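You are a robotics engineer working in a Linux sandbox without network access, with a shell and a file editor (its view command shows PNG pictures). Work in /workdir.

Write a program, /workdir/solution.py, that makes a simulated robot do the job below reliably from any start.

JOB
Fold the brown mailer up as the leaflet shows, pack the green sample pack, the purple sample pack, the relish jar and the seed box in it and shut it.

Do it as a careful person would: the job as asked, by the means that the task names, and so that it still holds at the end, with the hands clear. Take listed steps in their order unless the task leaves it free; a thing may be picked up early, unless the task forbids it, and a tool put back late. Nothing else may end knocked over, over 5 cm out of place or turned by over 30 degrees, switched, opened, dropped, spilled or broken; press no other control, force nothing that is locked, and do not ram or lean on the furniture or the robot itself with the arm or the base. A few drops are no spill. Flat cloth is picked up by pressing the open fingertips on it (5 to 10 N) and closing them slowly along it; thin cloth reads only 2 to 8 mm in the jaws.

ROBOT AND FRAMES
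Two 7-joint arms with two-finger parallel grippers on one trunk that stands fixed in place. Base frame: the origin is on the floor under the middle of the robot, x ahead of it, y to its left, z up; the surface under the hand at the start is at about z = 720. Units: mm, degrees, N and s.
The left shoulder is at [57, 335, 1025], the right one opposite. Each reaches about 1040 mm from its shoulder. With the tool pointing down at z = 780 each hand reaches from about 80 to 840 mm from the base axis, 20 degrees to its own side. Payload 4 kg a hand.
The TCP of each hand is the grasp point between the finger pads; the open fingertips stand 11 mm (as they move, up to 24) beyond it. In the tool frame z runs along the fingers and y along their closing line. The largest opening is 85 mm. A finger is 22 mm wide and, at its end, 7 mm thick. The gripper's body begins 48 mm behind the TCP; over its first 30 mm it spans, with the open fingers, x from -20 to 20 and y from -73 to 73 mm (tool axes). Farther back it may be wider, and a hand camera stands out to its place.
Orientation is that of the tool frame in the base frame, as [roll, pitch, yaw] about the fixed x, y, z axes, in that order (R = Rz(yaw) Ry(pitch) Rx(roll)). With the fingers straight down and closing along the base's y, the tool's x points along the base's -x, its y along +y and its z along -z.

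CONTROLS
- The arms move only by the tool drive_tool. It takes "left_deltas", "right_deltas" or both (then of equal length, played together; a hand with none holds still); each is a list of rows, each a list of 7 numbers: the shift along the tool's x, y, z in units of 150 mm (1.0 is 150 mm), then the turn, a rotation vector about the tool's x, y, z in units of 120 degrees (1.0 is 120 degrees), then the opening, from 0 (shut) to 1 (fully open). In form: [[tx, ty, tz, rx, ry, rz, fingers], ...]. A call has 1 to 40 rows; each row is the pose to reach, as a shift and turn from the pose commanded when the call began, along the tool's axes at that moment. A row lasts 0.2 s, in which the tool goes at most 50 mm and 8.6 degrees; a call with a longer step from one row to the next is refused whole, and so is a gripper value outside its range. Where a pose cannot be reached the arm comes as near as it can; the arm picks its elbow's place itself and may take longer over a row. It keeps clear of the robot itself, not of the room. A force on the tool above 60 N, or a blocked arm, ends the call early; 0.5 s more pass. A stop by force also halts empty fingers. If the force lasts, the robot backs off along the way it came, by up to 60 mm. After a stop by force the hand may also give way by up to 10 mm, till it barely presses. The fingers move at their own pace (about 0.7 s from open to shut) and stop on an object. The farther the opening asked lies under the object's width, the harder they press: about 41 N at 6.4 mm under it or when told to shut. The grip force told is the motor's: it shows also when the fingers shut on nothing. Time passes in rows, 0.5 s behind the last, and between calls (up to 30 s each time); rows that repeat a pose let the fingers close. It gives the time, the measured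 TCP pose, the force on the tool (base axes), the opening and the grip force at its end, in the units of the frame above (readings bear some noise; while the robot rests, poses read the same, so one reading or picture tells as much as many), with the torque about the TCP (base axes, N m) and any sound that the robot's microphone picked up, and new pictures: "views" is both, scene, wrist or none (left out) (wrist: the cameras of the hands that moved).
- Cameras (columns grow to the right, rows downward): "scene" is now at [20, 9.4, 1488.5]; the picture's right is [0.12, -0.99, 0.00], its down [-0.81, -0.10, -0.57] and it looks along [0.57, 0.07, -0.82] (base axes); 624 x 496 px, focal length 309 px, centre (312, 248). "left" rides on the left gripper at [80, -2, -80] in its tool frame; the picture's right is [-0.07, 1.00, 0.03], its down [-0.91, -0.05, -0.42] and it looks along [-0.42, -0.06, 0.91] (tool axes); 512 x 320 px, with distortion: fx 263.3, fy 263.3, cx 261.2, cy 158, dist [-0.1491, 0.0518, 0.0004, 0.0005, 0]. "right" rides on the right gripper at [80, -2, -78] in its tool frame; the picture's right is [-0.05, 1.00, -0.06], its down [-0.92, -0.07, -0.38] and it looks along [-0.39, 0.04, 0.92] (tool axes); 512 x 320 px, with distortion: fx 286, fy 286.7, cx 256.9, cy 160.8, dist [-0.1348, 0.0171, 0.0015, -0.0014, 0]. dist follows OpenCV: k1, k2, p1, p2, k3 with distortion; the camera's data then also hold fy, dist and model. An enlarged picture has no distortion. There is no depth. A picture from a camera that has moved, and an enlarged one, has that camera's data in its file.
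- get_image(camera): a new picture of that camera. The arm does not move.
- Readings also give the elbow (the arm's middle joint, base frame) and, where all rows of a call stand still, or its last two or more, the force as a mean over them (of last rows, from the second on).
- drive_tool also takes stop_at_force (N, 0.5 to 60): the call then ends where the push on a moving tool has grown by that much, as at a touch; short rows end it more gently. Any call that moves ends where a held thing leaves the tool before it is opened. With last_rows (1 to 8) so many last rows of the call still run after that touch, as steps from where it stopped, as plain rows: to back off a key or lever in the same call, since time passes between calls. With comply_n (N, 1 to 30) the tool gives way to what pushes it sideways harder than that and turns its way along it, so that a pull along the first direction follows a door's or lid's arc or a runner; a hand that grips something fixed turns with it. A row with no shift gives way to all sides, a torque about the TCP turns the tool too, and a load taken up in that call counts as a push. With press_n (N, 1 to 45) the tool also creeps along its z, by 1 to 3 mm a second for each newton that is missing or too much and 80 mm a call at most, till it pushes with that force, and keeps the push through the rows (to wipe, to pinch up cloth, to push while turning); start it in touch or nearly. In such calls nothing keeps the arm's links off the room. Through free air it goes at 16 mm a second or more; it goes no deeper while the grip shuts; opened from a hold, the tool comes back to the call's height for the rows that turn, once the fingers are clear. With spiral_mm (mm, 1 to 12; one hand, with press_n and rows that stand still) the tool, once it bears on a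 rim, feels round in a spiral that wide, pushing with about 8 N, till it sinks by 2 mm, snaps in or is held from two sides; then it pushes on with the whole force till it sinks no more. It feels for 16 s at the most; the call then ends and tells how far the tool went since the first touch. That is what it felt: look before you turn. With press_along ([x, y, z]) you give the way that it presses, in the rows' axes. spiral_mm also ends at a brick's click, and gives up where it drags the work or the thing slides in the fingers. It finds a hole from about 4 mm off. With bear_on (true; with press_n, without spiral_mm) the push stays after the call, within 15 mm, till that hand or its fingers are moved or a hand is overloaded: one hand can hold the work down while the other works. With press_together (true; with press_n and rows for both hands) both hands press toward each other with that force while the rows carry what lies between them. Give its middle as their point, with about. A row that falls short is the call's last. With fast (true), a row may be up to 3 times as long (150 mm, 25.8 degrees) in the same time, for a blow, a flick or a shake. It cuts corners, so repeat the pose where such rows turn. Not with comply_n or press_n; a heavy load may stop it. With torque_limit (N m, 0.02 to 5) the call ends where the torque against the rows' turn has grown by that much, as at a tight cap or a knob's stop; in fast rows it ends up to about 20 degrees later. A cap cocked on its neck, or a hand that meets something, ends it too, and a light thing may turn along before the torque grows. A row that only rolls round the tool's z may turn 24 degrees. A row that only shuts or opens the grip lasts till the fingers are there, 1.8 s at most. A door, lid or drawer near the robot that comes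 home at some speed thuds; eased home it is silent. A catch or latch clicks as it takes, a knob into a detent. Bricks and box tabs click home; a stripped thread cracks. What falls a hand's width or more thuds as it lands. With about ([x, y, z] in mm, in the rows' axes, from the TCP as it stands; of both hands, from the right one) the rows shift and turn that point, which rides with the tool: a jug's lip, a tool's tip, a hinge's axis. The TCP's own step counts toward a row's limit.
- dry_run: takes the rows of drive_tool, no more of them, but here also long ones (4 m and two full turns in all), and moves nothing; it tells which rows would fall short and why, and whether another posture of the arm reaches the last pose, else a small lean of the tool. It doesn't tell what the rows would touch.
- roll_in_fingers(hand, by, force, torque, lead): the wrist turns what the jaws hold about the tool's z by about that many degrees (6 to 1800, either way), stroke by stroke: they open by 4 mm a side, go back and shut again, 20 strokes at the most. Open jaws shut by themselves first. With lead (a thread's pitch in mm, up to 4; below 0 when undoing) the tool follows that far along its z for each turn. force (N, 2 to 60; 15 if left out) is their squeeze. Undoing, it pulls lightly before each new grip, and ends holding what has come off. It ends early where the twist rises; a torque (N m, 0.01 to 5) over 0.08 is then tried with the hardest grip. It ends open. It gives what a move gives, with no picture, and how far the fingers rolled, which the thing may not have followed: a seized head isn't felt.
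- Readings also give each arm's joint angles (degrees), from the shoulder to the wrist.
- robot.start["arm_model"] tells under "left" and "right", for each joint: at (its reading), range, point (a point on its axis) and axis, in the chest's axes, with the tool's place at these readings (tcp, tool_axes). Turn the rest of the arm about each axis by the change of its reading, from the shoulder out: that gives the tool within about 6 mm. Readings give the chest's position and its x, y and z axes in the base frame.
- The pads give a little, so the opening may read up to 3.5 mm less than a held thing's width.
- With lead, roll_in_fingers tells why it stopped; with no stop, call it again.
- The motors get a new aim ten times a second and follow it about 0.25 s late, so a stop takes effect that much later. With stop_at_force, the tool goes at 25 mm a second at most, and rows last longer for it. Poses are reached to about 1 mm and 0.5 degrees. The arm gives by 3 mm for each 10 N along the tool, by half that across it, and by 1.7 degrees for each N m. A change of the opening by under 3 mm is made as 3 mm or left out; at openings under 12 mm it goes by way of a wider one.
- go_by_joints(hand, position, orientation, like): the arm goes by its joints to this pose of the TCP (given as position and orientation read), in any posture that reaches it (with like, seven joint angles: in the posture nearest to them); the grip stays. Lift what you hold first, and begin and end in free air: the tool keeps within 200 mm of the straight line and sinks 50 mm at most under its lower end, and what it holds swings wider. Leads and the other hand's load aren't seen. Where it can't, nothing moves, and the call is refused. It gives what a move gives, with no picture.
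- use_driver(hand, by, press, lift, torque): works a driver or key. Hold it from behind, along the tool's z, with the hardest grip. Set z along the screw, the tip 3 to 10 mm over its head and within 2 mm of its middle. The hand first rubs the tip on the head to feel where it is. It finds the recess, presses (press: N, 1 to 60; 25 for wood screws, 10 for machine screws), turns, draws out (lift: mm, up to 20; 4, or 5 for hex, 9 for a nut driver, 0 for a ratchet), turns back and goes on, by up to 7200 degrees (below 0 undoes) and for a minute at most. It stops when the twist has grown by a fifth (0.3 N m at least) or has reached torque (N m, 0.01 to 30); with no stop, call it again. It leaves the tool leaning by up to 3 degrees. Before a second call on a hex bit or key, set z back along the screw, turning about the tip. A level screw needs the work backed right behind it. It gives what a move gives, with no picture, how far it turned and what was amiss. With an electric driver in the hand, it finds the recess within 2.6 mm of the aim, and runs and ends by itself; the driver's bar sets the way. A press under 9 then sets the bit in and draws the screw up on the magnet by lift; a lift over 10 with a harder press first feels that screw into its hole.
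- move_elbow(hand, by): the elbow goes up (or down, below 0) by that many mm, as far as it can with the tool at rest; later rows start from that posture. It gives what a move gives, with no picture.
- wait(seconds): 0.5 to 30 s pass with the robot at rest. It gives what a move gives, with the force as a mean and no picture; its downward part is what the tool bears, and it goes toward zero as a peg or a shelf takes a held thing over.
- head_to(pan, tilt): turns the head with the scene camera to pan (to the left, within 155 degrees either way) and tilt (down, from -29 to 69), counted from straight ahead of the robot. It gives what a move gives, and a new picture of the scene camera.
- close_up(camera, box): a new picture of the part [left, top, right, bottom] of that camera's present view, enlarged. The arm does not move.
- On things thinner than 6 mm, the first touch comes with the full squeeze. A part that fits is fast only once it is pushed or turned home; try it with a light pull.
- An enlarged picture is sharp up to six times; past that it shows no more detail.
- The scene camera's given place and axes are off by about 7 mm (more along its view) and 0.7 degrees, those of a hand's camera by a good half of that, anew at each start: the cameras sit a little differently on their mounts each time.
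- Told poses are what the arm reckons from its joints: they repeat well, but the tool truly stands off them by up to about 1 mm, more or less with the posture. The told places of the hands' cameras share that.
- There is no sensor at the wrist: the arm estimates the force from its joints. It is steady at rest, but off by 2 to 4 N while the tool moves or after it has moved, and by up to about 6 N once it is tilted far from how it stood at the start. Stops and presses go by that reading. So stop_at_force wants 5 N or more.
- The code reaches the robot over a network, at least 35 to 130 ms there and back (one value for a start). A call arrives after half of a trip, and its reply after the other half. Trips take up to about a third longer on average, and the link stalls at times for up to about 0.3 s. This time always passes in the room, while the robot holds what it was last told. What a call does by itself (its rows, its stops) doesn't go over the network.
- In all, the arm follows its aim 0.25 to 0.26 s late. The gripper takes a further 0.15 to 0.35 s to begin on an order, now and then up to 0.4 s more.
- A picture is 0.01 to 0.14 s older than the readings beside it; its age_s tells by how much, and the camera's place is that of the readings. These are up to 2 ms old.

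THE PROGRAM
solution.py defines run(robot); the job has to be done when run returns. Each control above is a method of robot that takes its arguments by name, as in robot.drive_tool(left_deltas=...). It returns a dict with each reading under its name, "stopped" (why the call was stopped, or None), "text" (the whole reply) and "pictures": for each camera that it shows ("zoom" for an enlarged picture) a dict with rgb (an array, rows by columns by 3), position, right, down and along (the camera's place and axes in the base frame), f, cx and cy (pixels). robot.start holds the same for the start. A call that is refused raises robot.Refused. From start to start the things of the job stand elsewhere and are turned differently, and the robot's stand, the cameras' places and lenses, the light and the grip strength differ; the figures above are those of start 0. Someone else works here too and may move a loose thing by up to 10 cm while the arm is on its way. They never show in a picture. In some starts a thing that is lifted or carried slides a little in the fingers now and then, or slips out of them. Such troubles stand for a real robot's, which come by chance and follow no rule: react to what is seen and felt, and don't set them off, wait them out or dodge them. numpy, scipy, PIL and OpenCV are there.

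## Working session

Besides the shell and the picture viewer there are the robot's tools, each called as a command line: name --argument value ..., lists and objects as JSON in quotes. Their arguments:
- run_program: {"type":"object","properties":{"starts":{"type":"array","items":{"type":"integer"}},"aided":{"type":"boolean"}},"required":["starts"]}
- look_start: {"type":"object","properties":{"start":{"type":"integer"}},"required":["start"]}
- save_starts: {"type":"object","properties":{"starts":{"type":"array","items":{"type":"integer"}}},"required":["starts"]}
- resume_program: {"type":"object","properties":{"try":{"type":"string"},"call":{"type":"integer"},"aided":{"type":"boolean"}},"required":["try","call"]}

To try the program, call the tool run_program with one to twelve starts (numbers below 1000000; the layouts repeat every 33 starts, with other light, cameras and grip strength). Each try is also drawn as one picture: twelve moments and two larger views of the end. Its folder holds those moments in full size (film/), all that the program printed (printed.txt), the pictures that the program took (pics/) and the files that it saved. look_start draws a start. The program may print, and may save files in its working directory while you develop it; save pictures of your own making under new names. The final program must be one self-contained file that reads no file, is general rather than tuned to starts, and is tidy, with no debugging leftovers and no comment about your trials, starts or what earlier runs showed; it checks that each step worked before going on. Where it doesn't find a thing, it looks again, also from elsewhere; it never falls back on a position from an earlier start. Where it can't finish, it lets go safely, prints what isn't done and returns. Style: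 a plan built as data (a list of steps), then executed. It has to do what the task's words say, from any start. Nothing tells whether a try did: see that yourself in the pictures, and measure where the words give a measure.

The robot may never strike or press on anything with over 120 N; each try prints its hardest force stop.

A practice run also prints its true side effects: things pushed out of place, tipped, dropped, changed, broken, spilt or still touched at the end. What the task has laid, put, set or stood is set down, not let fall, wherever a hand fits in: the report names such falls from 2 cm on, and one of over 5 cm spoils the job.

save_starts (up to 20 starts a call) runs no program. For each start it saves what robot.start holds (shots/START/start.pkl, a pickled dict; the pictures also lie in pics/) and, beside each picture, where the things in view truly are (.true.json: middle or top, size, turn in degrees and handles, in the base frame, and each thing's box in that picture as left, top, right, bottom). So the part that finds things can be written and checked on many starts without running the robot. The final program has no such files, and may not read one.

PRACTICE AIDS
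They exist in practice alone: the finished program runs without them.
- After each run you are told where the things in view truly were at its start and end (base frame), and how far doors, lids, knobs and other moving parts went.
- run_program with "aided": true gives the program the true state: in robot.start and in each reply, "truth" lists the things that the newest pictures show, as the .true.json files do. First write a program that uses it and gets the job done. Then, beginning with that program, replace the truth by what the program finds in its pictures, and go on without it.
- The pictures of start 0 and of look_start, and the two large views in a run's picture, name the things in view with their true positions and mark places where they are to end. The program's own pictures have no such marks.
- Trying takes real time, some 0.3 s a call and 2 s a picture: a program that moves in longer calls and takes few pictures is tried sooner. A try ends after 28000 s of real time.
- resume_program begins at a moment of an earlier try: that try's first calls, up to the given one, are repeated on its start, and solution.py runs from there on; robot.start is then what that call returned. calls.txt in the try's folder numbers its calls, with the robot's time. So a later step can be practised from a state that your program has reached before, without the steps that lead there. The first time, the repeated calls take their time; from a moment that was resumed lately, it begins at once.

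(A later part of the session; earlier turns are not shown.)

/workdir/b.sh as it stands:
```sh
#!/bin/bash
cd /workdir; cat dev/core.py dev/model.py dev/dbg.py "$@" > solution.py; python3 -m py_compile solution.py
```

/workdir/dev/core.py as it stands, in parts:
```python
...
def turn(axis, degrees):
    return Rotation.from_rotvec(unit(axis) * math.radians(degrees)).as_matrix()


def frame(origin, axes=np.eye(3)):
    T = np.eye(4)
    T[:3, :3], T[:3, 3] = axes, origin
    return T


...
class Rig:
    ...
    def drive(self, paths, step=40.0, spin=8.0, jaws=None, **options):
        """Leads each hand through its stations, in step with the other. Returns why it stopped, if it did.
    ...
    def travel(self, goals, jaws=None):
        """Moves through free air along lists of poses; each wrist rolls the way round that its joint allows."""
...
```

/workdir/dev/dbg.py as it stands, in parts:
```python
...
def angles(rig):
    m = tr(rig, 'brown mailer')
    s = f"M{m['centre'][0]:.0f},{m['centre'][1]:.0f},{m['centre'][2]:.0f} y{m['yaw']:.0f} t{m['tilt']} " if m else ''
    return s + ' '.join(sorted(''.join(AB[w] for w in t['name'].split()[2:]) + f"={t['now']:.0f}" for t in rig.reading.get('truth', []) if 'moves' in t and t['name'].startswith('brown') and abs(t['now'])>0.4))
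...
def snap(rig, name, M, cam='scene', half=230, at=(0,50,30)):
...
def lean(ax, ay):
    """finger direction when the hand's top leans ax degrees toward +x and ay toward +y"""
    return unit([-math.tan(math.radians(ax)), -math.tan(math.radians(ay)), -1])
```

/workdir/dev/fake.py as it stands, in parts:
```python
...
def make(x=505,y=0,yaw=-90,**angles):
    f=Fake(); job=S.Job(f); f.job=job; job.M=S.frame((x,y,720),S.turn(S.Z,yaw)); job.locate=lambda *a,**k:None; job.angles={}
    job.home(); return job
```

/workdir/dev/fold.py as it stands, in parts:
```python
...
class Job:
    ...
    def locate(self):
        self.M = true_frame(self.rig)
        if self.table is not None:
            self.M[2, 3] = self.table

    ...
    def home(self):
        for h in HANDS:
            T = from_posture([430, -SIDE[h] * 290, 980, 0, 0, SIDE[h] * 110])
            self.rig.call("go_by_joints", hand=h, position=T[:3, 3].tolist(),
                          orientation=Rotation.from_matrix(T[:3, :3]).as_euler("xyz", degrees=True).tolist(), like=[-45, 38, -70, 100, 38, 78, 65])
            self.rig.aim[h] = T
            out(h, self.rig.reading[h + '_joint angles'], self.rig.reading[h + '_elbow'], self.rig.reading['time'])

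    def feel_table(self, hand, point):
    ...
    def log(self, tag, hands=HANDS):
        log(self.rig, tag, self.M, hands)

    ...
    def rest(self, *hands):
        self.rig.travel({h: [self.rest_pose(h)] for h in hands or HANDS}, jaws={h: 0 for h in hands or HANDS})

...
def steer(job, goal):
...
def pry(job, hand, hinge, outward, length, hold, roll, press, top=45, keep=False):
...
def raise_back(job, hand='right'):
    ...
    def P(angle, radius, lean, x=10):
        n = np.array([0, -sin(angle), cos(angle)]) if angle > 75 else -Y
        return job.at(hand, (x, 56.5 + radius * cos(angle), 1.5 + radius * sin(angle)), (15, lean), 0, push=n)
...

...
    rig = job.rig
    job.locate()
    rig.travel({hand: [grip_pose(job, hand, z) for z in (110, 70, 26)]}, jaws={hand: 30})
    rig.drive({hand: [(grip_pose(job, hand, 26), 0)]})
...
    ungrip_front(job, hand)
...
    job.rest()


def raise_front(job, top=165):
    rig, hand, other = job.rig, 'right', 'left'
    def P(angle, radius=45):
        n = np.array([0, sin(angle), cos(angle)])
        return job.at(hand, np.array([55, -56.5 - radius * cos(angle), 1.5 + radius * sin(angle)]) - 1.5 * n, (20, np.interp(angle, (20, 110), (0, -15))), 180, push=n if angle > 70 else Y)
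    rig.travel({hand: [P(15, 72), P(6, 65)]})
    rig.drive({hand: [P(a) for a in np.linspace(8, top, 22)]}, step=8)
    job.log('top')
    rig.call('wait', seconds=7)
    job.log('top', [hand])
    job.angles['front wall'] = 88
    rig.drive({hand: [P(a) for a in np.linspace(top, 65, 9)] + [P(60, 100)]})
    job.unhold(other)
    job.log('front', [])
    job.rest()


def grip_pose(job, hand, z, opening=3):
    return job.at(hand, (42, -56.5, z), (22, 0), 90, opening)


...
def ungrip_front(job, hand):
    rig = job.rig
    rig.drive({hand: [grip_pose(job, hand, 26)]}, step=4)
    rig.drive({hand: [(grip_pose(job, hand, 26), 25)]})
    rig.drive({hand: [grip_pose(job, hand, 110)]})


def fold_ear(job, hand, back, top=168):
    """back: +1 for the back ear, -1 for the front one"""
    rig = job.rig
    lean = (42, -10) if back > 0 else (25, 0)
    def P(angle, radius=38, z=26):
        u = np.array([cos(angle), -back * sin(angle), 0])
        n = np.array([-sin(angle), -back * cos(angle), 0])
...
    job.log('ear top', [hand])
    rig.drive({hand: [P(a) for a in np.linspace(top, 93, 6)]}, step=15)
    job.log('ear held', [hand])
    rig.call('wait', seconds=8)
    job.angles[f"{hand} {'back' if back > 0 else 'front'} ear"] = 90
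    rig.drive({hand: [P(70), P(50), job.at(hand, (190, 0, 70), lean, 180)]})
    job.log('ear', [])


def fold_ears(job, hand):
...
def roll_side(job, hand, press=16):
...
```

```bash
cd /workdir && python3 - <<'EOF'
s=open('dev/fold.py').read()
a=s.index("def shove("); b=s.index("def raise_front(")
s=s[:a]+'''def carry(job, goal, hand='right'):
    rig = job.rig
    job.locate()
    rig.travel({hand: [grip_pose(job, hand, z) for z in (110, 70, 26)]}, jaws={hand: 30})
    rig.drive({hand: [(grip_pose(job, hand, 26), 0)]})
    job.M = goal
    rig.drive({hand: [grip_pose(job, hand, 26)]}, step=10, spin=3)
    ungrip_front(job, hand)
    job.log('carried', [])
    job.rest()


'''+s[b:]
s=s.replace("radius * u - 1.5 * n, lean, 180, push=n)","radius * u - 1.5 * n, (lean[0], lean[1] * np.interp(angle, (100, top), (1, 2.7))), 180, push=n)")
s=s.replace("P(-30)]})","P(-25, 47)]})").replace("np.linspace(-20, top, 19)","np.linspace(-5, top, 18)")
open('dev/fold.py','w').write(s)
EOF
cat > dev/x.py <<'EOF'
def run(robot):
    job = Job(robot); job.locate(); job.home()
    job.feel_table('right', (0, 0))
    steer(job, frame((505, 0, job.M[2, 3]), turn(Z, -90)))
    job.rest()
    part(job)
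def part(job):
    pry(job, 'right', (45, -56.5), (0, -1), 57.5, ((-15, 25), (33, 0), 180), 180, 17, keep=True)
    job.angles['front wall'] = 20
    raise_front(job)
    carry(job, frame((425, -20, job.M[2, 3]), turn(Z, -90)))
    pry(job, 'right', (45, 224.2), (0, 1), 51.3, ((-40, 135), (35, 0), 170), 0, 15, 54)
    job.angles['tuck flap'] = 30
    raise_back(job)
    carry(job, frame((505, 0, job.M[2, 3]), turn(Z, -90)))
    snap(job.rig, 'a', job.M)
    fold_ears(job, 'right')
    fold_ears(job, 'left')
    snap(job.rig, 'b', job.M)
    roll_side(job, 'right')
    snap(job.rig, 'c', job.M)
    roll_side(job, 'left')
    snap(job.rig, 'd', job.M)
EOF
./b.sh dev/fold.py dev/x.py
cat > /tmp/f.py <<'EOF'
import sys; sys.path.insert(0,'/workdir/dev')
from fake import *
job=make(505,0); job.rest(); S.part(job)
EOF
python3 /tmp/f.py | grep -v -E 'grip_front|unhold|roll_side'
```

```text
5s pry:382<part:547 n4 lT:base=0@1 lB:base=5@3
7s pry:383<part:547 n6 lT:base=0@0 lB:base=5@0 rT:fW=0@1 hands=18@5
10s pry:385<part:547 n16 hands=19@0 rT:fW=0@0
12s pry:387<part:547 n4 lT:base=0@0 lB:base=5@0
18s raise_front:442<part:549 n24 rT:fW=0@1 hands=26@23
28s raise_front:447<part:549 n11 hands=26@0 rT:fW=0@4
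34s carry:428<part:550 n1 rT:fW=0@0 rB:fW=0@0
36s carry:430<part:550 n9 rB:fW=0@7 rT:fW=0@8
45s pry:380<part:551 n19 rfar=10@16
46s pry:382<part:551 n4 lT:lid=0@0 lB:lid=3@3
48s pry:383<part:551 n6 lT:lid=0@0 lB:lid=3@0 rT:tuck=0@1
52s pry:385<part:551 n19 rT:tuck=0@0
53s pry:387<part:551 n4 lT:lid=0@0 lB:lid=3@0
58s raise_back:401<part:553 n4 lT:LoW=0@0 lT:LWt=0@1 lT:LiW=0@1 ltable=-1@3 lB:LiW=0@3
66s raise_back:402<part:553 n40 rT:tuck=0@0
74s raise_back:407<part:553 n12 rT:tuck=0@8
80s raise_back:413<part:553 n18 rB:lid=0@1 rB:tuck=0@2 rT:bW=0@5 rT:lid=0@5
91s raise_back:418<part:553 n17 rB:bW=4@0 rB:lid=0@0 rB:tuck=0@0 rT:bW=0@4 rT:lid=0@3
99s carry:428<part:554 n1 rT:fW=0@0 rB:fW=0@0
101s carry:430<part:554 n9 rB:fW=0@6 rT:fW=0@7
112s fold_ear:480<fold_ears:494 n12 rB:RlidWg=6@11
116s fold_ear:481<fold_ears:494 n19 rB:RlidWg=6@0 rT:RbE=0@2
134s fold_ear:481<fold_ears:495 n19 rT:RfE=0@2
156s fold_ear:480<fold_ears:494 n12 lB:LlidWg=6@11
160s fold_ear:481<fold_ears:494 n19 lB:LlidWg=6@0 lT:LbE=0@2
178s fold_ear:481<fold_ears:495 n19 lT:LfE=0@2
```

```bash
cd /workdir && cat b.sh p.sh l.sh && wc -l dev/*.py solution.py
```

```text
#!/bin/bash
cd /workdir; cat dev/core.py dev/model.py dev/dbg.py "$@" > solution.py; python3 -m py_compile solution.py
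#!/bin/bash
d=$(ls -dt /workdir/runs/* | head -1); echo $d; cat $d/log.txt; tail -1 $d/calls.txt; python3 /workdir/dev/mont.py $d "${1:-s[0-9]*.png}" ${2:-3} ${3:-480} 2>/dev/null
#!/bin/bash
# logs of all tries of the newest run; optional grep pattern
n=$(ls -d /workdir/runs/* | sed 's/.*runs\///; s/_.*//' | sort -n | tail -1)
for d in /workdir/runs/${n}_*; do echo "== $(basename $d) $(tail -1 $d/calls.txt)"; grep -E "${1:-.}" $d/log.txt | cut -c1-${2:-400}; tail -4 $d/printed.txt; done
  164 dev/core.py
   45 dev/dbg.py
   19 dev/e1.py
   29 dev/e2.py
   26 dev/e3.py
   13 dev/e4.py
   40 dev/e5.py
   28 dev/e6.py
   91 dev/fake.py
  285 dev/fold.py
   45 dev/model.py
   16 dev/mont.py
   20 dev/mosaic.py
   17 dev/survey.py
   19 dev/tops.py
   23 dev/x.py
  562 solution.py
 1442 total
```

```bash
cd /workdir && cat dev/core.py dev/model.py dev/dbg.py
```

```text
import math
import numpy as np
import cv2
from scipy.spatial.transform import Rotation

HANDS = ("left", "right")
X, Y, Z = np.eye(3)
FULL_OPENING = 85.0


def unit(v):
    v = np.asarray(v, float)
    return v / np.linalg.norm(v)


def turn(axis, degrees):
    return Rotation.from_rotvec(unit(axis) * math.radians(degrees)).as_matrix()


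def frame(origin, axes=np.eye(3)):
    T = np.eye(4)
    T[:3, :3], T[:3, 3] = axes, origin
    return T


def apply(T, points):
    return np.asarray(points, float) @ T[:3, :3].T + T[:3, 3]


def tip_reach(opening):
    """How far the fingertips stand beyond the TCP at this opening."""
    return -33.0 + math.sqrt(57.0 ** 2 - (opening / 2 - 6.2) ** 2)


def tool_axes(along, camera_side):
    z = unit(along)
    x = unit(np.asarray(camera_side, float) - z * np.dot(camera_side, z))
    return np.column_stack([x, np.cross(z, x), z])


def blend(A, B, t):
    spin = Rotation.from_matrix(A[:3, :3].T @ B[:3, :3]).as_rotvec()
    return frame(A[:3, 3] + t * (B[:3, 3] - A[:3, 3]), A[:3, :3] @ Rotation.from_rotvec(t * spin).as_matrix())


def gap(A, B):
    """Distance and angle between two poses."""
    return (np.linalg.norm(B[:3, 3] - A[:3, 3]),
            math.degrees(Rotation.from_matrix(A[:3, :3].T @ B[:3, :3]).magnitude()))


class Rig:
    """The robot, driven through absolute tool poses."""

    def __init__(self, robot):
        self.robot, self.reading = robot, robot.start
        self.aim = {h: self.pose(h) for h in HANDS}
        self.jaws = {h: self.reading[h + "_opening"] for h in HANDS}

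    def pose(self, hand):
        axes = Rotation.from_euler("xyz", self.reading[hand + "_orientation"], degrees=True).as_matrix()
        return frame(self.reading[hand + "_position"], axes)

    def force(self, hand):
        return np.array(self.reading[hand + "_ft_force"])

    def call(self, control, **arguments):
        reply = getattr(self.robot, control)(**arguments)
        self.reading = {**self.reading, **reply}
        return reply

    def drive(self, paths, step=40.0, spin=8.0, jaws=None, **options):
        """Leads each hand through its stations, in step with the other. Returns why it stopped, if it did.

        A station is a pose, or a pose with the opening to have there.
        """
        self.jaws.update(jaws or {})
        count = max(len(p) for p in paths.values())
        stations = {h: [(self.aim[h], self.jaws[h])] for h in paths}
        for h, p in paths.items():
            for s in list(p) + [p[-1]] * (count - len(p)):
                stations[h].append(s if isinstance(s, tuple) else (s, stations[h][-1][1]))
        rows = {h: [] for h in paths}
        for i in range(count):
            gaps = [gap(s[i][0], s[i + 1][0]) for s in stations.values()]
            n = max(1, math.ceil(max(max(d / step, a / spin) for d, a in gaps) - 1e-6))
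            for h, s in stations.items():
                (A, a), (B, b) = s[i:i + 2]
                rows[h] += [(blend(A, B, k / n), a + (b - a) * k / n) for k in range(1, n + 1)]
        for first in range(0, len(next(iter(rows.values()))), 40):
            part = {h: r[first:first + 40] for h, r in rows.items()}
            reply = self.call("drive_tool", **{h + "_deltas": [self.row(h, *s) for s in p] for h, p in part.items()}, **options)
            stopped = reply["stopped"] or ("out of reach" if "out of reach" in reply["text"] else None)
            for h, p in part.items():
                self.aim[h], self.jaws[h] = self.pose(h) if stopped else p[-1][0], p[-1][1]
            if stopped:
                out('STOP', reply['time'], [l[:300] for l in reply['text'].split('\n') if 'reach' in l] or stopped)
                return stopped
        return None

    def row(self, hand, pose, opening):
        D = np.linalg.inv(self.aim[hand]) @ pose
        spin = Rotation.from_matrix(D[:3, :3]).as_rotvec(degrees=True)
        return [*map(float, D[:3, 3] / 150), *map(float, spin / 120), float(np.clip(opening / FULL_OPENING, 0, 1))]

    def travel(self, goals, jaws=None):
        """Moves through free air along lists of poses; each wrist rolls the way round that its joint allows."""
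        count = max(len(g) for g in goals.values())
        goals = {h: [self.aim[h]] + list(g) + [g[-1]] * (count - len(g)) for h, g in goals.items()}
        paths = {h: [] for h in goals}
        for i in range(count):
            ends = {h: (posture(h, g[i]), posture(h, g[i + 1])) for h, g in goals.items()}
            n = max(1, math.ceil(max(max(np.linalg.norm((b - a)[:3]) / 44, np.linalg.norm((b - a)[3:]) / 8.2) for a, b in ends.values())))
            for h, (a, b) in ends.items():
                paths[h] += [from_posture(a + (b - a) * (k + 1) / n) for k in range(n)]
        return self.drive(paths, step=49.0, spin=8.5, jaws=jaws)


SIDE = {"left": -1, "right": 1}
OTHER = {"left": "right", "right": "left"}
DOWN = np.diag([1.0, -1.0, -1.0])


def swing_to(along):
    """The rotation vector, in degrees, that tips a hanging tool into this direction."""
    axis = np.cross(-Z, along)
    size = np.linalg.norm(axis)
    return axis / size * math.degrees(math.atan2(size, -along[2])) if size > 1e-9 else np.zeros(3)


def posture(hand, T):
    """A pose as position, lean and roll; the roll is counted within the range of that hand's wrist."""
    swing = swing_to(T[:3, 2])
    upright = Rotation.from_rotvec(-swing, degrees=True).apply(T[:3, 0])
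    roll = (SIDE[hand] * math.degrees(math.atan2(upright[1], upright[0])) + 140) % 360 - 140
    return np.r_[T[:3, 3], swing[:2], SIDE[hand] * roll]


def from_posture(p):
    return frame(p[:3], Rotation.from_rotvec([p[3], p[4], 0], degrees=True).as_matrix() @ turn(Z, p[5]) @ DOWN)


def cos(degrees):
    return math.cos(math.radians(degrees))


def sin(degrees):
    return math.sin(math.radians(degrees))


def finger_pose(M, hand, tip, lean=(0, 0), roll=180, opening=0.0, push=None):
    """The tool pose with the fingertips at tip, in the mailer's frame M mirrored so that +x is the hand's own side.

    lean: degrees outward and toward the lid. roll: 0 has the camera toward the lid, 90 inward, 180 to the front.
    With push, it is the fingertips' foremost corner in that direction that comes to lie at tip.
    """
    along = unit([-math.tan(math.radians(lean[0])), -math.tan(math.radians(lean[1])), -1])
    camera = Rotation.from_rotvec(swing_to(along), degrees=True).apply([-sin(roll), cos(roll), 0])
    tip = np.array(tip, float)
    if push is not None:
        push = unit(push)
        tip -= push * (11 * abs(push @ camera) + (opening / 2 + 6.5) * abs(push @ np.cross(along, camera)))
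    mirror = np.array([SIDE[hand], 1, 1])
    return M @ frame((tip - along * tip_reach(opening)) * mirror, tool_axes(along * mirror, camera * mirror))


# The mailer, flat, in its own frame: the origin is on the table under the middle of the base, x runs
# to the right along the base and y toward the lid. A panel is (parent, a point of its hinge, the way
# it extends from the hinge, its outline).
CARD = 3.0


def both_sides(half):
    return half + [(-x, y) for x, y in reversed(half)]


def make_panels():
    ear = [(96.5, 59.5), (143, 59.5), (146.5, 63), (146.5, 96), (123, 110), (96.5, 111.5)]
    wing = [(87.5, 117), (100, 121), (112, 130.5), (124, 144.5), (135, 162), (135, 199), (87.5, 216.5)]
    panels = {
        "base": (None, (0, 0), (0, 1), both_sides([(98, -56.5), (98, 56.5)])),
        "front wall": ("base", (0, -56.5), (0, -1), both_sides([(96.5, -114), (96.5, -56.5)])),
        "back wall": ("base", (0, 56.5), (0, 1), both_sides([(96.5, 56.5), (96.5, 114.5)])),
        "lid": ("back wall", (0, 114.5), (0, 1), both_sides([(87.5, 114.5), (87.5, 224.2)])),
        "tuck flap": ("lid", (0, 224.2), (0, 1), both_sides([(82.5, 224.2), (82.5, 255.5), (80, 265.5), (72.5, 273), (62.5, 275.5)])),
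    }
    for hand, s in SIDE.items():
        for name, parent, hinge, outline in (
                ("front ear", "front wall", 95, [(x, -y) for x, y in reversed(ear)]),
                ("back ear", "back wall", 95, ear),
                ("lid wing", "lid", 87, wing),
                ("outer wall", "base", 98.2, [(98.2, -58), (156.3, -58), (156.3, 58), (98.2, 58)]),
                ("wall top", hand + " outer wall", 156.3, [(156.3, -54), (163.1, -54), (163.1, 54), (156.3, 54)]),
                ("inner wall", hand + " wall top", 163.1, [(163.1, -54), (217.5, -51), (217.5, 51), (163.1, 54)])):
            panels[f"{hand} {name}"] = (parent, (s * hinge, 0), (s, 0), [(s * x, y) for x, y in outline][::s])
    return panels


PANELS = make_panels()


def panel_frames(angles):
    """For each panel, the motion that takes it from where it lies in the flat blank to where these angles put it."""
    frames = {"base": np.eye(4)}
    for name, (parent, hinge, outward, _) in PANELS.items():
        if parent:
            pivot, axes = np.array([*hinge, CARD / 2]), turn((outward[1], -outward[0], 0), angles.get(name, 0))
            frames[name] = frames[parent] @ frame(pivot - axes @ pivot, axes)
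    return frames

# ---- development helpers
from PIL import Image
import time as _time
np.set_printoptions(precision=1, suppress=True, linewidth=200)
def out(*a):
    with open('log.txt','a') as f: print(*a,file=f)
def tr(rig, name):
    for t in rig.reading.get('truth', []):
        if t['name'] == name: return t
def true_frame(rig):
    m = tr(rig, 'brown mailer')
    return frame([m['centre'][0], m['centre'][1], m['foot_top_z'][0]], turn(Z, m['yaw']))
AB={'left':'L','right':'R','back':'b','front':'f','wall':'W','ear':'E','outer':'o','inner':'i','top':'t','lid':'lid','wing':'Wg','tuck':'tuck','flap':''}
def angles(rig):
    m = tr(rig, 'brown mailer')
    s = f"M{m['centre'][0]:.0f},{m['centre'][1]:.0f},{m['centre'][2]:.0f} y{m['yaw']:.0f} t{m['tilt']} " if m else ''
    return s + ' '.join(sorted(''.join(AB[w] for w in t['name'].split()[2:]) + f"={t['now']:.0f}" for t in rig.reading.get('truth', []) if 'moves' in t and t['name'].startswith('brown') and abs(t['now'])>0.4))
def log(rig, tag, M=np.eye(4), hands=HANDS):
    Mi = np.linalg.inv(M); s = f"[{rig.reading['time']:.0f}] {tag}: "
    for h in hands:
        P = Mi @ rig.pose(h); A = Mi @ rig.aim[h]
        tip = P[:3, 3] + P[:3, 2] * tip_reach(rig.reading[h + '_opening'])
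        s += f"{h[0]} tip{tip} err{P[:3,3]-A[:3,3]} F{Mi[:3,:3] @ rig.force(h)} o{rig.reading[h+'_opening']} | "
    ex=[l[:400] for l in rig.reading['text'].split('\n') if not l.startswith(('time','left_','right_','chest','head')) and 'joints allow a turn' not in l and 'times; it has' not in l and l]
    out(s + angles(rig), ex or '')
_n=[0]
def snap(rig, name, M, cam='scene', half=230, at=(0,50,30)):
    p = rig.reading.get('pics0',{}).get(cam) or rig.robot.start['pictures'].get(cam)
    if p is None or cam!='scene':
        p = rig.call('get_image',camera=cam)['pictures'][cam]
        rig.reading['pics0']={**rig.reading.get('pics0',{}),cam:p}
    if cam=='scene':
        d = apply(M, at) - p['position']; z = d @ p['along']
        u, v = p['cx'] + p['f'] * (d @ p['right']) / z, p['cy'] + p['f'] * (d @ p['down']) / z
        w = half * p['f'] / z
        p = rig.call('close_up', camera=cam, box=[int(u - w), int(v - .8 * w), int(u + w), int(v + .8 * w)])['pictures']['zoom']
    _n[0]+=1
    Image.fromarray(p['rgb']).save(f's{_n[0]:02d}_{name}.png')
def tp(M, tip, along=(0,0,-1), cam=(0,-1,0), opening=0, at=(0,0,0)):
    R = tool_axes(along, cam)
    return M @ frame(np.array(tip, float) - R @ (np.array(at,float) + Z*tip_reach(opening)), R)
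def lean(ax, ay):
    """finger direction when the hand's top leans ax degrees toward +x and ay toward +y"""
    return unit([-math.tan(math.radians(ax)), -math.tan(math.radians(ay)), -1])
```

```bash
cd /workdir && cat dev/fold.py dev/x.py
```

```text
GIVE_ACROSS, GIVE_DOWN = 0.65, 0.43
SHOULDER = {"left": np.array([57.0, 335, 1025]), "right": np.array([57.0, -335, 1025])}
ARM_REACH, HAND_LENGTH = 715.0, 334.0
MIDDLE = np.array([0, 45.0, 0])


def wrap(degrees, period=360):
    return (degrees + period / 2) % period - period / 2


def yaw_of(M):
    return math.degrees(math.atan2(M[1, 0], M[0, 0]))


def reaching(hand, tip):
    """The most upright finger direction with which that hand reaches the point, and its lean."""
    away = unit((tip - SHOULDER[hand]) * [1, 1, 0])
    for lean in range(0, 70):
        along = sin(lean) * away - cos(lean) * Z
        if np.linalg.norm(tip - HAND_LENGTH * along - SHOULDER[hand]) < ARM_REACH:
            break
    return along, lean


class Job:
    def __init__(self, robot):
        self.rig = Rig(robot)
        self.M = self.table = None
        self.held, self.angles = {}, {}

    def locate(self):
        self.M = true_frame(self.rig)
        if self.table is not None:
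            self.M[2, 3] = self.table

    def tip(self, hand):
        return apply(self.rig.pose(hand), Z * tip_reach(self.rig.reading[hand + "_opening"]))

    def home(self):
        for h in HANDS:
            T = from_posture([430, -SIDE[h] * 290, 980, 0, 0, SIDE[h] * 110])
            self.rig.call("go_by_joints", hand=h, position=T[:3, 3].tolist(),
                          orientation=Rotation.from_matrix(T[:3, :3]).as_euler("xyz", degrees=True).tolist(), like=[-45, 38, -70, 100, 38, 78, 65])
            self.rig.aim[h] = T
            out(h, self.rig.reading[h + '_joint angles'], self.rig.reading[h + '_elbow'], self.rig.reading['time'])

    def feel_table(self, hand, point):
        rig = self.rig
        rig.travel({hand: [self.at(hand, (*point, z), (0, 0), 110) for z in (80, 15)]}, jaws={hand: 0})
        rig.drive({hand: [self.at(hand, (*point, -10), (0, 0), 110)]}, step=2, stop_at_force=6)
        self.table = self.tip(hand)[2] - 3
        out('table', self.table, self.M[2, 3], rig.force(hand))
        self.M[2, 3] = self.table
        rig.drive({hand: [self.at(hand, (*point, 80), (0, 0), 110)]})

    def at(self, hand, tip, *args, **kw):
        return finger_pose(self.M, hand, tip, *args, **kw)

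    def log(self, tag, hands=HANDS):
        log(self.rig, tag, self.M, hands)

    def rest_pose(self, hand):
        return self.at(hand, (250, -40, 170), (15, 0), 135)

    def rest(self, *hands):
        self.rig.travel({h: [self.rest_pose(h)] for h in hands or HANDS}, jaws={h: 0 for h in hands or HANDS})

    def hold_path(self, hand, point, lean, roll, height=80):
        self.held[hand] = (point, lean, roll)
        return [self.at(hand, (*point, z), lean, roll) for z in (height, 14)]

    def hold_pose(self, hand, force, shift=(0, 0)):
        point, lean, roll = self.held[hand]
        return self.at(hand, (*np.add(point, shift), 3 - force * 0.52), lean, roll, push=-Z)

    def unhold(self, hand, height=80):
        point, lean, roll = self.held.pop(hand)
        self.rig.drive({hand: [self.at(hand, (*point, z), lean, roll) for z in (0, 12, 40, height)]})


POCKETS = [((161.5, -73), (-102.5, 227)), ((-161.5, -73), (102.5, 227)),
           ((161.5, -73), (-161.5, 73)), ((-161.5, -73), (161.5, 73))]


def standing(hand, tip):
    along, _ = reaching(hand, tip)
    axes = tool_axes(along, (0, SIDE[hand], 0))
    return frame(tip + Z * (11 * abs(axes[2, 0]) + 6.5 * abs(axes[2, 1])) - along * tip_reach(0), axes)


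def steer(job, goal):
    rig = job.rig
    for _ in range(5):
        job.locate()
        M = job.M
        wanted = wrap(yaw_of(goal) - yaw_of(M))
        start, end = apply(M, MIDDLE), apply(goal, MIDDLE)
        if abs(wanted) < 5 and np.linalg.norm(end - start) < 14:
            return
        options = []
        for pair in POCKETS:
            right, left = sorted(apply(M, [(*p, 0) for p in pair]), key=lambda p: p[1])
            slant = math.degrees(math.atan2(right[0] - left[0], left[1] - right[1]))
            swing = np.clip(slant + wanted, -62, 62) - slant
            lean = max(reaching("left", left)[1], reaching("right", right)[1])
            options.append((abs(wanted - swing) + 10 * max(0, abs(slant) - 62) + 10 * max(0, lean - 30) + lean / 10,
                            swing, {"left": left, "right": right}))
        _, swing, tips = min(options, key=lambda o: o[0])
        track = {h: [p + (end - start) * t for t in np.linspace(0, 1, 6)]
                    + [end + turn(Z, a) @ (p - start) for a in np.linspace(0, swing, int(abs(swing) / 6) + 2)[1:]] for h, p in tips.items()}
        rig.travel({h: [standing(h, t[0] + z * Z) for z in (90, 12)] for h, t in track.items()}, jaws={h: 0 for h in HANDS})
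        rig.drive({h: [standing(h, t[0] + 5 * Z)] + [standing(h, p) for p in [t[0]] + t + [t[-1]]] for h, t in track.items()}, step=22)
        job.log('steered')
        rig.drive({h: [standing(h, t[-1] + 90 * Z)] for h, t in track.items()})


def pry(job, hand, hinge, outward, length, hold, roll, press, top=45, keep=False):
    rig, other = job.rig, OTHER[hand]
    hinge, outward = np.array([*hinge, 0.0]), np.array([*outward, 0.0])

    def edge(angle, radius, offset=(0, 0, 0)):
        return job.at(hand, hinge + radius * (cos(angle) * outward + sin(angle) * Z) + offset, (0, 0), roll, push=-outward)

    job.locate()
    rig.travel({other: job.hold_path(other, *hold),
                hand: [edge(0, length + 10, 80 * Z), edge(0, length + 10, 10 * Z)]}, jaws={hand: 0, other: 0})
    rig.drive({other: [job.hold_pose(other, 42)], hand: [edge(0, length + 7, -2.5 * Z)]}, step=8)
    rig.drive({other: [job.hold_pose(other, 42, outward[:2] * [-1, 1] * press * 0.6)], hand: [edge(0, length - press, -2.5 * Z)]}, step=4)
    job.log('push')
    rig.drive({hand: [edge(a, length, -outward * press) for a in range(0, top + 1, 3)]})
    job.log('lifted', [hand])
    rig.drive({other: [job.hold_pose(other, 42)], hand: [edge(top - 5, length + 6), edge(top - 15, length + 20)]}, step=15)
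    if not keep:
        job.unhold(other)
    job.log('pried', [])


def raise_back(job, hand='right'):
    rig, other = job.rig, OTHER[hand]
    job.locate()
    def P(angle, radius, lean, x=10):
        n = np.array([0, -sin(angle), cos(angle)]) if angle > 75 else -Y
        return job.at(hand, (x, 56.5 + radius * cos(angle), 1.5 + radius * sin(angle)), (15, lean), 0, push=n)
    rig.travel({other: job.hold_path(other, (145, -25), (45, 0), 170),
                hand: [P(10, 232, 0), P(4, 225, 0)]}, jaws={hand: 0, other: 0})
    rig.drive({other: [job.hold_pose(other, 38)], hand: [P(1, 220, 0)]}, step=8)
    rig.drive({hand: [P(*s) for s in ((1, 210, 0), (8, 203, 0), (16, 198, 5), (30, 191, 10), (45, 190, 15), (60, 192, 15),
                                      (75, 194, 15), (90, 196, 10), (110, 198, 0), (125, 199, 0), (142, 200, 0))]}, step=14)
    job.log('over', [hand])
    rig.call('wait', seconds=5)
    job.angles['back wall'] = 72
    rig.drive({hand: [P(a, 200, l) for a, l in ((125, 0), (110, 0), (95, 5), (80, 15), (62, 20))]}, step=30)
    def Q(angle, radius=45, x=-10):
        n = np.array([0, -sin(angle), cos(angle)])
        return job.at(hand, np.array([x, 56.5 + radius * cos(angle), 1.5 + radius * sin(angle)]) - 1.5 * n, (15, 23), 0, push=n)
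    rig.travel({hand: [job.at(hand, (0, 150, 40), (15, 20), 0)]})
    job.log('behind')
    rig.drive({hand: [Q(a) for a in np.linspace(60, 165, 15)]}, step=15)
    job.log('top')
    rig.call('wait', seconds=7)
    job.log('top', [hand])
    job.angles['back wall'] = 88
    rig.drive({hand: [Q(a) for a in np.linspace(165, 65, 9)] + [job.at(hand, (20, 125, 70), (15, 15), 0), job.at(hand, (230, 125, 120), (15, 5), 0)]})
    job.unhold(other)
    job.log('back', [])
    rig.travel({hand: [job.at(hand, (280, 40, 170), (20, 0), 60), job.rest_pose(hand)], other: [job.rest_pose(other)]})


def carry(job, goal, hand='right'):
    rig = job.rig
    job.locate()
    rig.travel({hand: [grip_pose(job, hand, z) for z in (110, 70, 26)]}, jaws={hand: 30})
    rig.drive({hand: [(grip_pose(job, hand, 26), 0)]})
    job.M = goal
    rig.drive({hand: [grip_pose(job, hand, 26)]}, step=10, spin=3)
    ungrip_front(job, hand)
    job.log('carried', [])
    job.rest()


def raise_front(job, top=165):
    rig, hand, other = job.rig, 'right', 'left'
    def P(angle, radius=45):
        n = np.array([0, sin(angle), cos(angle)])
        return job.at(hand, np.array([55, -56.5 - radius * cos(angle), 1.5 + radius * sin(angle)]) - 1.5 * n, (20, np.interp(angle, (20, 110), (0, -15))), 180, push=n if angle > 70 else Y)
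    rig.travel({hand: [P(15, 72), P(6, 65)]})
    rig.drive({hand: [P(a) for a in np.linspace(8, top, 22)]}, step=8)
    job.log('top')
    rig.call('wait', seconds=7)
    job.log('top', [hand])
    job.angles['front wall'] = 88
    rig.drive({hand: [P(a) for a in np.linspace(top, 65, 9)] + [P(60, 100)]})
    job.unhold(other)
    job.log('front', [])
    job.rest()


def grip_pose(job, hand, z, opening=3):
    return job.at(hand, (42, -56.5, z), (22, 0), 90, opening)


def grip_front(job, hand):
    rig = job.rig
    rig.travel({hand: [grip_pose(job, hand, z) for z in (110, 70, 26)]}, jaws={hand: 30})
    rig.drive({hand: [(grip_pose(job, hand, 26), 0)]})
    rig.drive({hand: [grip_pose(job, hand, 18)]}, step=4)
    job.log('gripped', [hand])


def ungrip_front(job, hand):
    rig = job.rig
    rig.drive({hand: [grip_pose(job, hand, 26)]}, step=4)
    rig.drive({hand: [(grip_pose(job, hand, 26), 25)]})
    rig.drive({hand: [grip_pose(job, hand, 110)]})


def fold_ear(job, hand, back, top=168):
    """back: +1 for the back ear, -1 for the front one"""
    rig = job.rig
    lean = (42, -10) if back > 0 else (25, 0)
    def P(angle, radius=38, z=26):
        u = np.array([cos(angle), -back * sin(angle), 0])
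        n = np.array([-sin(angle), -back * cos(angle), 0])
        return job.at(hand, np.array([95, back * 58.5, z]) + radius * u - 1.5 * n, (lean[0], lean[1] * np.interp(angle, (100, top), (1, 2.7))), 180, push=n)
    rig.travel({hand: [job.at(hand, (190, 0, 70), lean, 180), job.at(hand, (180, back * 95, 40), lean, 180), P(-25, 47)]})
    rig.drive({hand: [P(a) for a in np.linspace(-5, top, 18)]}, step=10)
    job.log('ear top', [hand])
    rig.drive({hand: [P(a) for a in np.linspace(top, 93, 6)]}, step=15)
    job.log('ear held', [hand])
    rig.call('wait', seconds=8)
    job.angles[f"{hand} {'back' if back > 0 else 'front'} ear"] = 90
    rig.drive({hand: [P(70), P(50), job.at(hand, (190, 0, 70), lean, 180)]})
    job.log('ear', [])


def fold_ears(job, hand):
    job.locate()
    grip_front(job, OTHER[hand])
    fold_ear(job, hand, 1)
    fold_ear(job, hand, -1)
    ungrip_front(job, OTHER[hand])
    job.rest()


def roll_side(job, hand, press=16):
    rig = job.rig
    job.locate()
    grip_front(job, OTHER[hand])
    def edge(angle, radius, offset=(0, 0, 0)):
        return job.at(hand, np.array([163.1 + radius * cos(angle), -29, radius * sin(angle)]) + offset, (0, 0), 150, push=-X)
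    rig.travel({hand: [edge(0, 68, 80 * Z), edge(0, 68, 10 * Z)]}, jaws={hand: 0})
    rig.drive({hand: [edge(0, 64, -2.5 * Z)]}, step=6)
    brace = grip_pose(job, OTHER[hand], 18)
    brace[:3, 3] += job.M[:3, 0] * SIDE[hand] * press * 0.7
    rig.drive({hand: [edge(0, 57.4 - press, -2.5 * Z)], OTHER[hand]: [brace]}, step=4)
    job.log('push')
    rig.drive({hand: [edge(a, 57.4, -X * press) for a in range(0, 55, 3)]})
    job.log('lifted', [hand])
    rig.drive({hand: [edge(50, 64), edge(35, 80)], OTHER[hand]: [grip_pose(job, OTHER[hand], 18)]}, step=15)
    job.angles[hand + ' inner wall'] = 28
    job.log('pried', [])

    def inner_tip(x, z, lean, opening):
        return job.at(hand, np.array([x, -8, z]) + (opening / 2 + 3.25) * np.array([cos(lean), 0, -sin(lean)]), (lean, -6), 180, opening), opening
    def on_wall(outer, top, inner, lean, opening):
        F = panel_frames({'right outer wall': outer, 'right wall top': top, 'right inner wall': inner})['right inner wall']
        x, _, z = apply(F, (163.1 + 38, 0, -3.25))
        return inner_tip(x, z, lean, opening)
    rig.travel({hand: [inner_tip(240, 30, 10, 0)[0], inner_tip(232, 6, 10, 0)[0]]})
    for s in (inner_tip(212, 12, 10, 0), inner_tip(198, 38, 10, 0), inner_tip(176, 58, 15, 0), on_wall(32, 15, 52, 20, 0), on_wall(46, 15, 55, 25, 0),
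              on_wall(60, 15, 55, 30, 25), on_wall(75, 15, 55, 30, 48), on_wall(90, 15, 55, 30, 48), on_wall(90, 30, 60, 28, 46), on_wall(90, 45, 68, 20, 42),
              on_wall(90, 60, 75, 10, 35), on_wall(90, 80, 80, 0, 22), on_wall(90, 90, 90, 0, 10)):
        rig.drive({hand: [s]}, step=6, spin=4)
        job.log('roll', [hand])
    rig.drive({hand: [(s[0], 0)]})
    job.log('squeezed')
    rig.call('wait', seconds=3)
    job.angles.update({f'{hand} {p}': 90 for p in ('outer wall', 'wall top', 'inner wall')})
    rig.drive({hand: [(s[0], 30)]})
    job.log('opened', [hand])
    rig.drive({hand: [job.at(hand, (95, -15, 100), (0, -6), 180)]})
    ungrip_front(job, OTHER[hand])
    job.log('side', [])
    job.rest()
def run(robot):
    job = Job(robot); job.locate(); job.home()
    job.feel_table('right', (0, 0))
    steer(job, frame((505, 0, job.M[2, 3]), turn(Z, -90)))
    job.rest()
    part(job)
def part(job):
    pry(job, 'right', (45, -56.5), (0, -1), 57.5, ((-15, 25), (33, 0), 180), 180, 17, keep=True)
    job.angles['front wall'] = 20
    raise_front(job)
    carry(job, frame((425, -20, job.M[2, 3]), turn(Z, -90)))
    pry(job, 'right', (45, 224.2), (0, 1), 51.3, ((-40, 135), (35, 0), 170), 0, 15, 54)
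    job.angles['tuck flap'] = 30
    raise_back(job)
    carry(job, frame((505, 0, job.M[2, 3]), turn(Z, -90)))
    snap(job.rig, 'a', job.M)
    fold_ears(job, 'right')
    fold_ears(job, 'left')
    snap(job.rig, 'b', job.M)
    roll_side(job, 'right')
    snap(job.rig, 'c', job.M)
    roll_side(job, 'left')
    snap(job.rig, 'd', job.M)
```

run_program --starts '[2]' --aided true

```text
start 2: the program ran to its end; ended at 345 s after 149 calls; force stops 0; side effects: none; picture: runs/024_start2/film.png
truly, at the start (base frame, mm): brown mailer middle [462.0, -13.0, 722.0], turned -110.0 degrees; sample pack middle [705.0, -333.0, 738.0], turned -49.0 degrees; brown mailer inside top [466.0, -14.0, 723.0], turned -110.0 degrees; sample pack middle [737.0, 140.0, 738.0], turned -112.0 degrees; relish jar middle [702.0, 282.0, 738.0], turned -94.0 degrees; seed box middle [558.0, -293.0, 729.0], turned 107.0 degrees; brown mailer left inner wall middle [527.0, 168.0, 722.0], turned to 0.0 degrees (shut 90.0, open 0.0); brown mailer left wall top middle [516.0, 138.0, 722.0], turned to 0.0 degrees (shut 90.0, open 0.0); brown mailer left outer wall middle [505.0, 107.0, 722.0], turned to -0.0 degrees (shut 90.0, open 0.0); brown mailer left back ear middle [582.0, 72.0, 722.0], turned to 0.0 degrees (shut 90.0, open 0.0); brown mailer left front ear middle [423.0, 128.0, 722.0], turned to -0.0 degrees (shut 90.0, open 0.0); brown mailer left lid wing middle [659.0, 32.0, 722.0], turned to 0.0 degrees (shut 90.0, open 0.0); brown mailer right back ear middle [501.0, -154.0, 722.0], turned to 0.0 degrees (shut 90.0, open 0.0); brown mailer right lid wing middle [586.0, -172.0, 722.0], turned to 0.0 degrees (shut 90.0, open 0.0); brown mailer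 back wall middle [543.0, -42.0, 722.0], turned to -0.0 degrees (shut 90.0, open 0.0); brown mailer front wall middle [382.0, 16.0, 722.0], turned to 0.0 degrees (shut 90.0, open 0.0)
truly, at the end (base frame, mm): brown mailer middle [507.0, 2.0, 722.0], turned -90.0 degrees; sample pack middle [705.0, -333.0, 738.0], turned -49.0 degrees; brown mailer inside top [511.0, 3.0, 723.0], turned -90.0 degrees; sample pack middle [737.0, 140.0, 738.0], turned -112.0 degrees; relish jar middle [702.0, 282.0, 738.0], turned -94.0 degrees; seed box middle [558.0, -293.0, 729.0], turned 107.0 degrees; brown mailer left wall top middle [506.0, 137.0, 771.0], turned to 31.4 degrees (shut 90.0, open 0.0); brown mailer right inner wall middle [507.0, -112.0, 791.0], turned to 69.1 degrees (shut 90.0, open 0.0); brown mailer right wall top middle [507.0, -133.0, 771.0], turned to 22.2 degrees (shut 90.0, open 0.0); brown mailer left inner wall middle [506.0, 112.0, 787.0], turned to 70.3 degrees (shut 90.0, open 0.0); brown mailer left lid wing middle [579.0, 111.0, 835.0], turned to 0.1 degrees (shut 90.0, open 0.0); brown mailer right lid wing middle [580.0, -106.0, 835.0], turned to 0.2 degrees (shut 90.0, open 0.0); brown mailer left outer wall middle [506.0, 119.0, 745.0], turned to 51.8 degrees (shut 90.0, open 0.0); brown mailer right outer wall middle [507.0, -114.0, 745.0], turned to 51.1 degrees (shut 90.0, open 0.0); brown mailer left front ear middle [472.0, 98.0, 752.0], turned to 89.2 degrees (shut 90.0, open 0.0); brown mailer right front ear middle [473.0, -93.0, 752.0], turned to 89.4 degrees (shut 90.0, open 0.0)
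truly, parts that move: brown mailer left inner wall turns from 90 (shut) to 0 (open) degrees: 0 at the start, 0 to 126.4 on the way, 70.3 at the end; brown mailer left wall top turns from 90 (shut) to 0 (open) degrees: 0 at the start, 0 to 58.9 on the way, 31.4 at the end; brown mailer left outer wall turns from 90 (shut) to 0 (open) degrees: -0 at the start, -0.1 to 90.5 on the way, 51.8 at the end; brown mailer left back ear turns from 90 (shut) to 0 (open) degrees: 0 at the start, -32.7 to 159.5 on the way, 81.8 at the end; brown mailer left front ear turns from 90 (shut) to 0 (open) degrees: -0 at the start, -60.9 to 172 on the way, 89.2 at the end; brown mailer left lid wing turns from 90 (shut) to 0 (open) degrees: 0 at the start, 0 to 0.1 on the way, 0.1 at the end; brown mailer right back ear turns from 90 (shut) to 0 (open) degrees: 0 at the start, -32.7 to 160.2 on the way, 82.6 at the end; brown mailer right lid wing turns from 90 (shut) to 0 (open) degrees: 0 at the start, 0 to 0.2 on the way, 0.2 at the end
```

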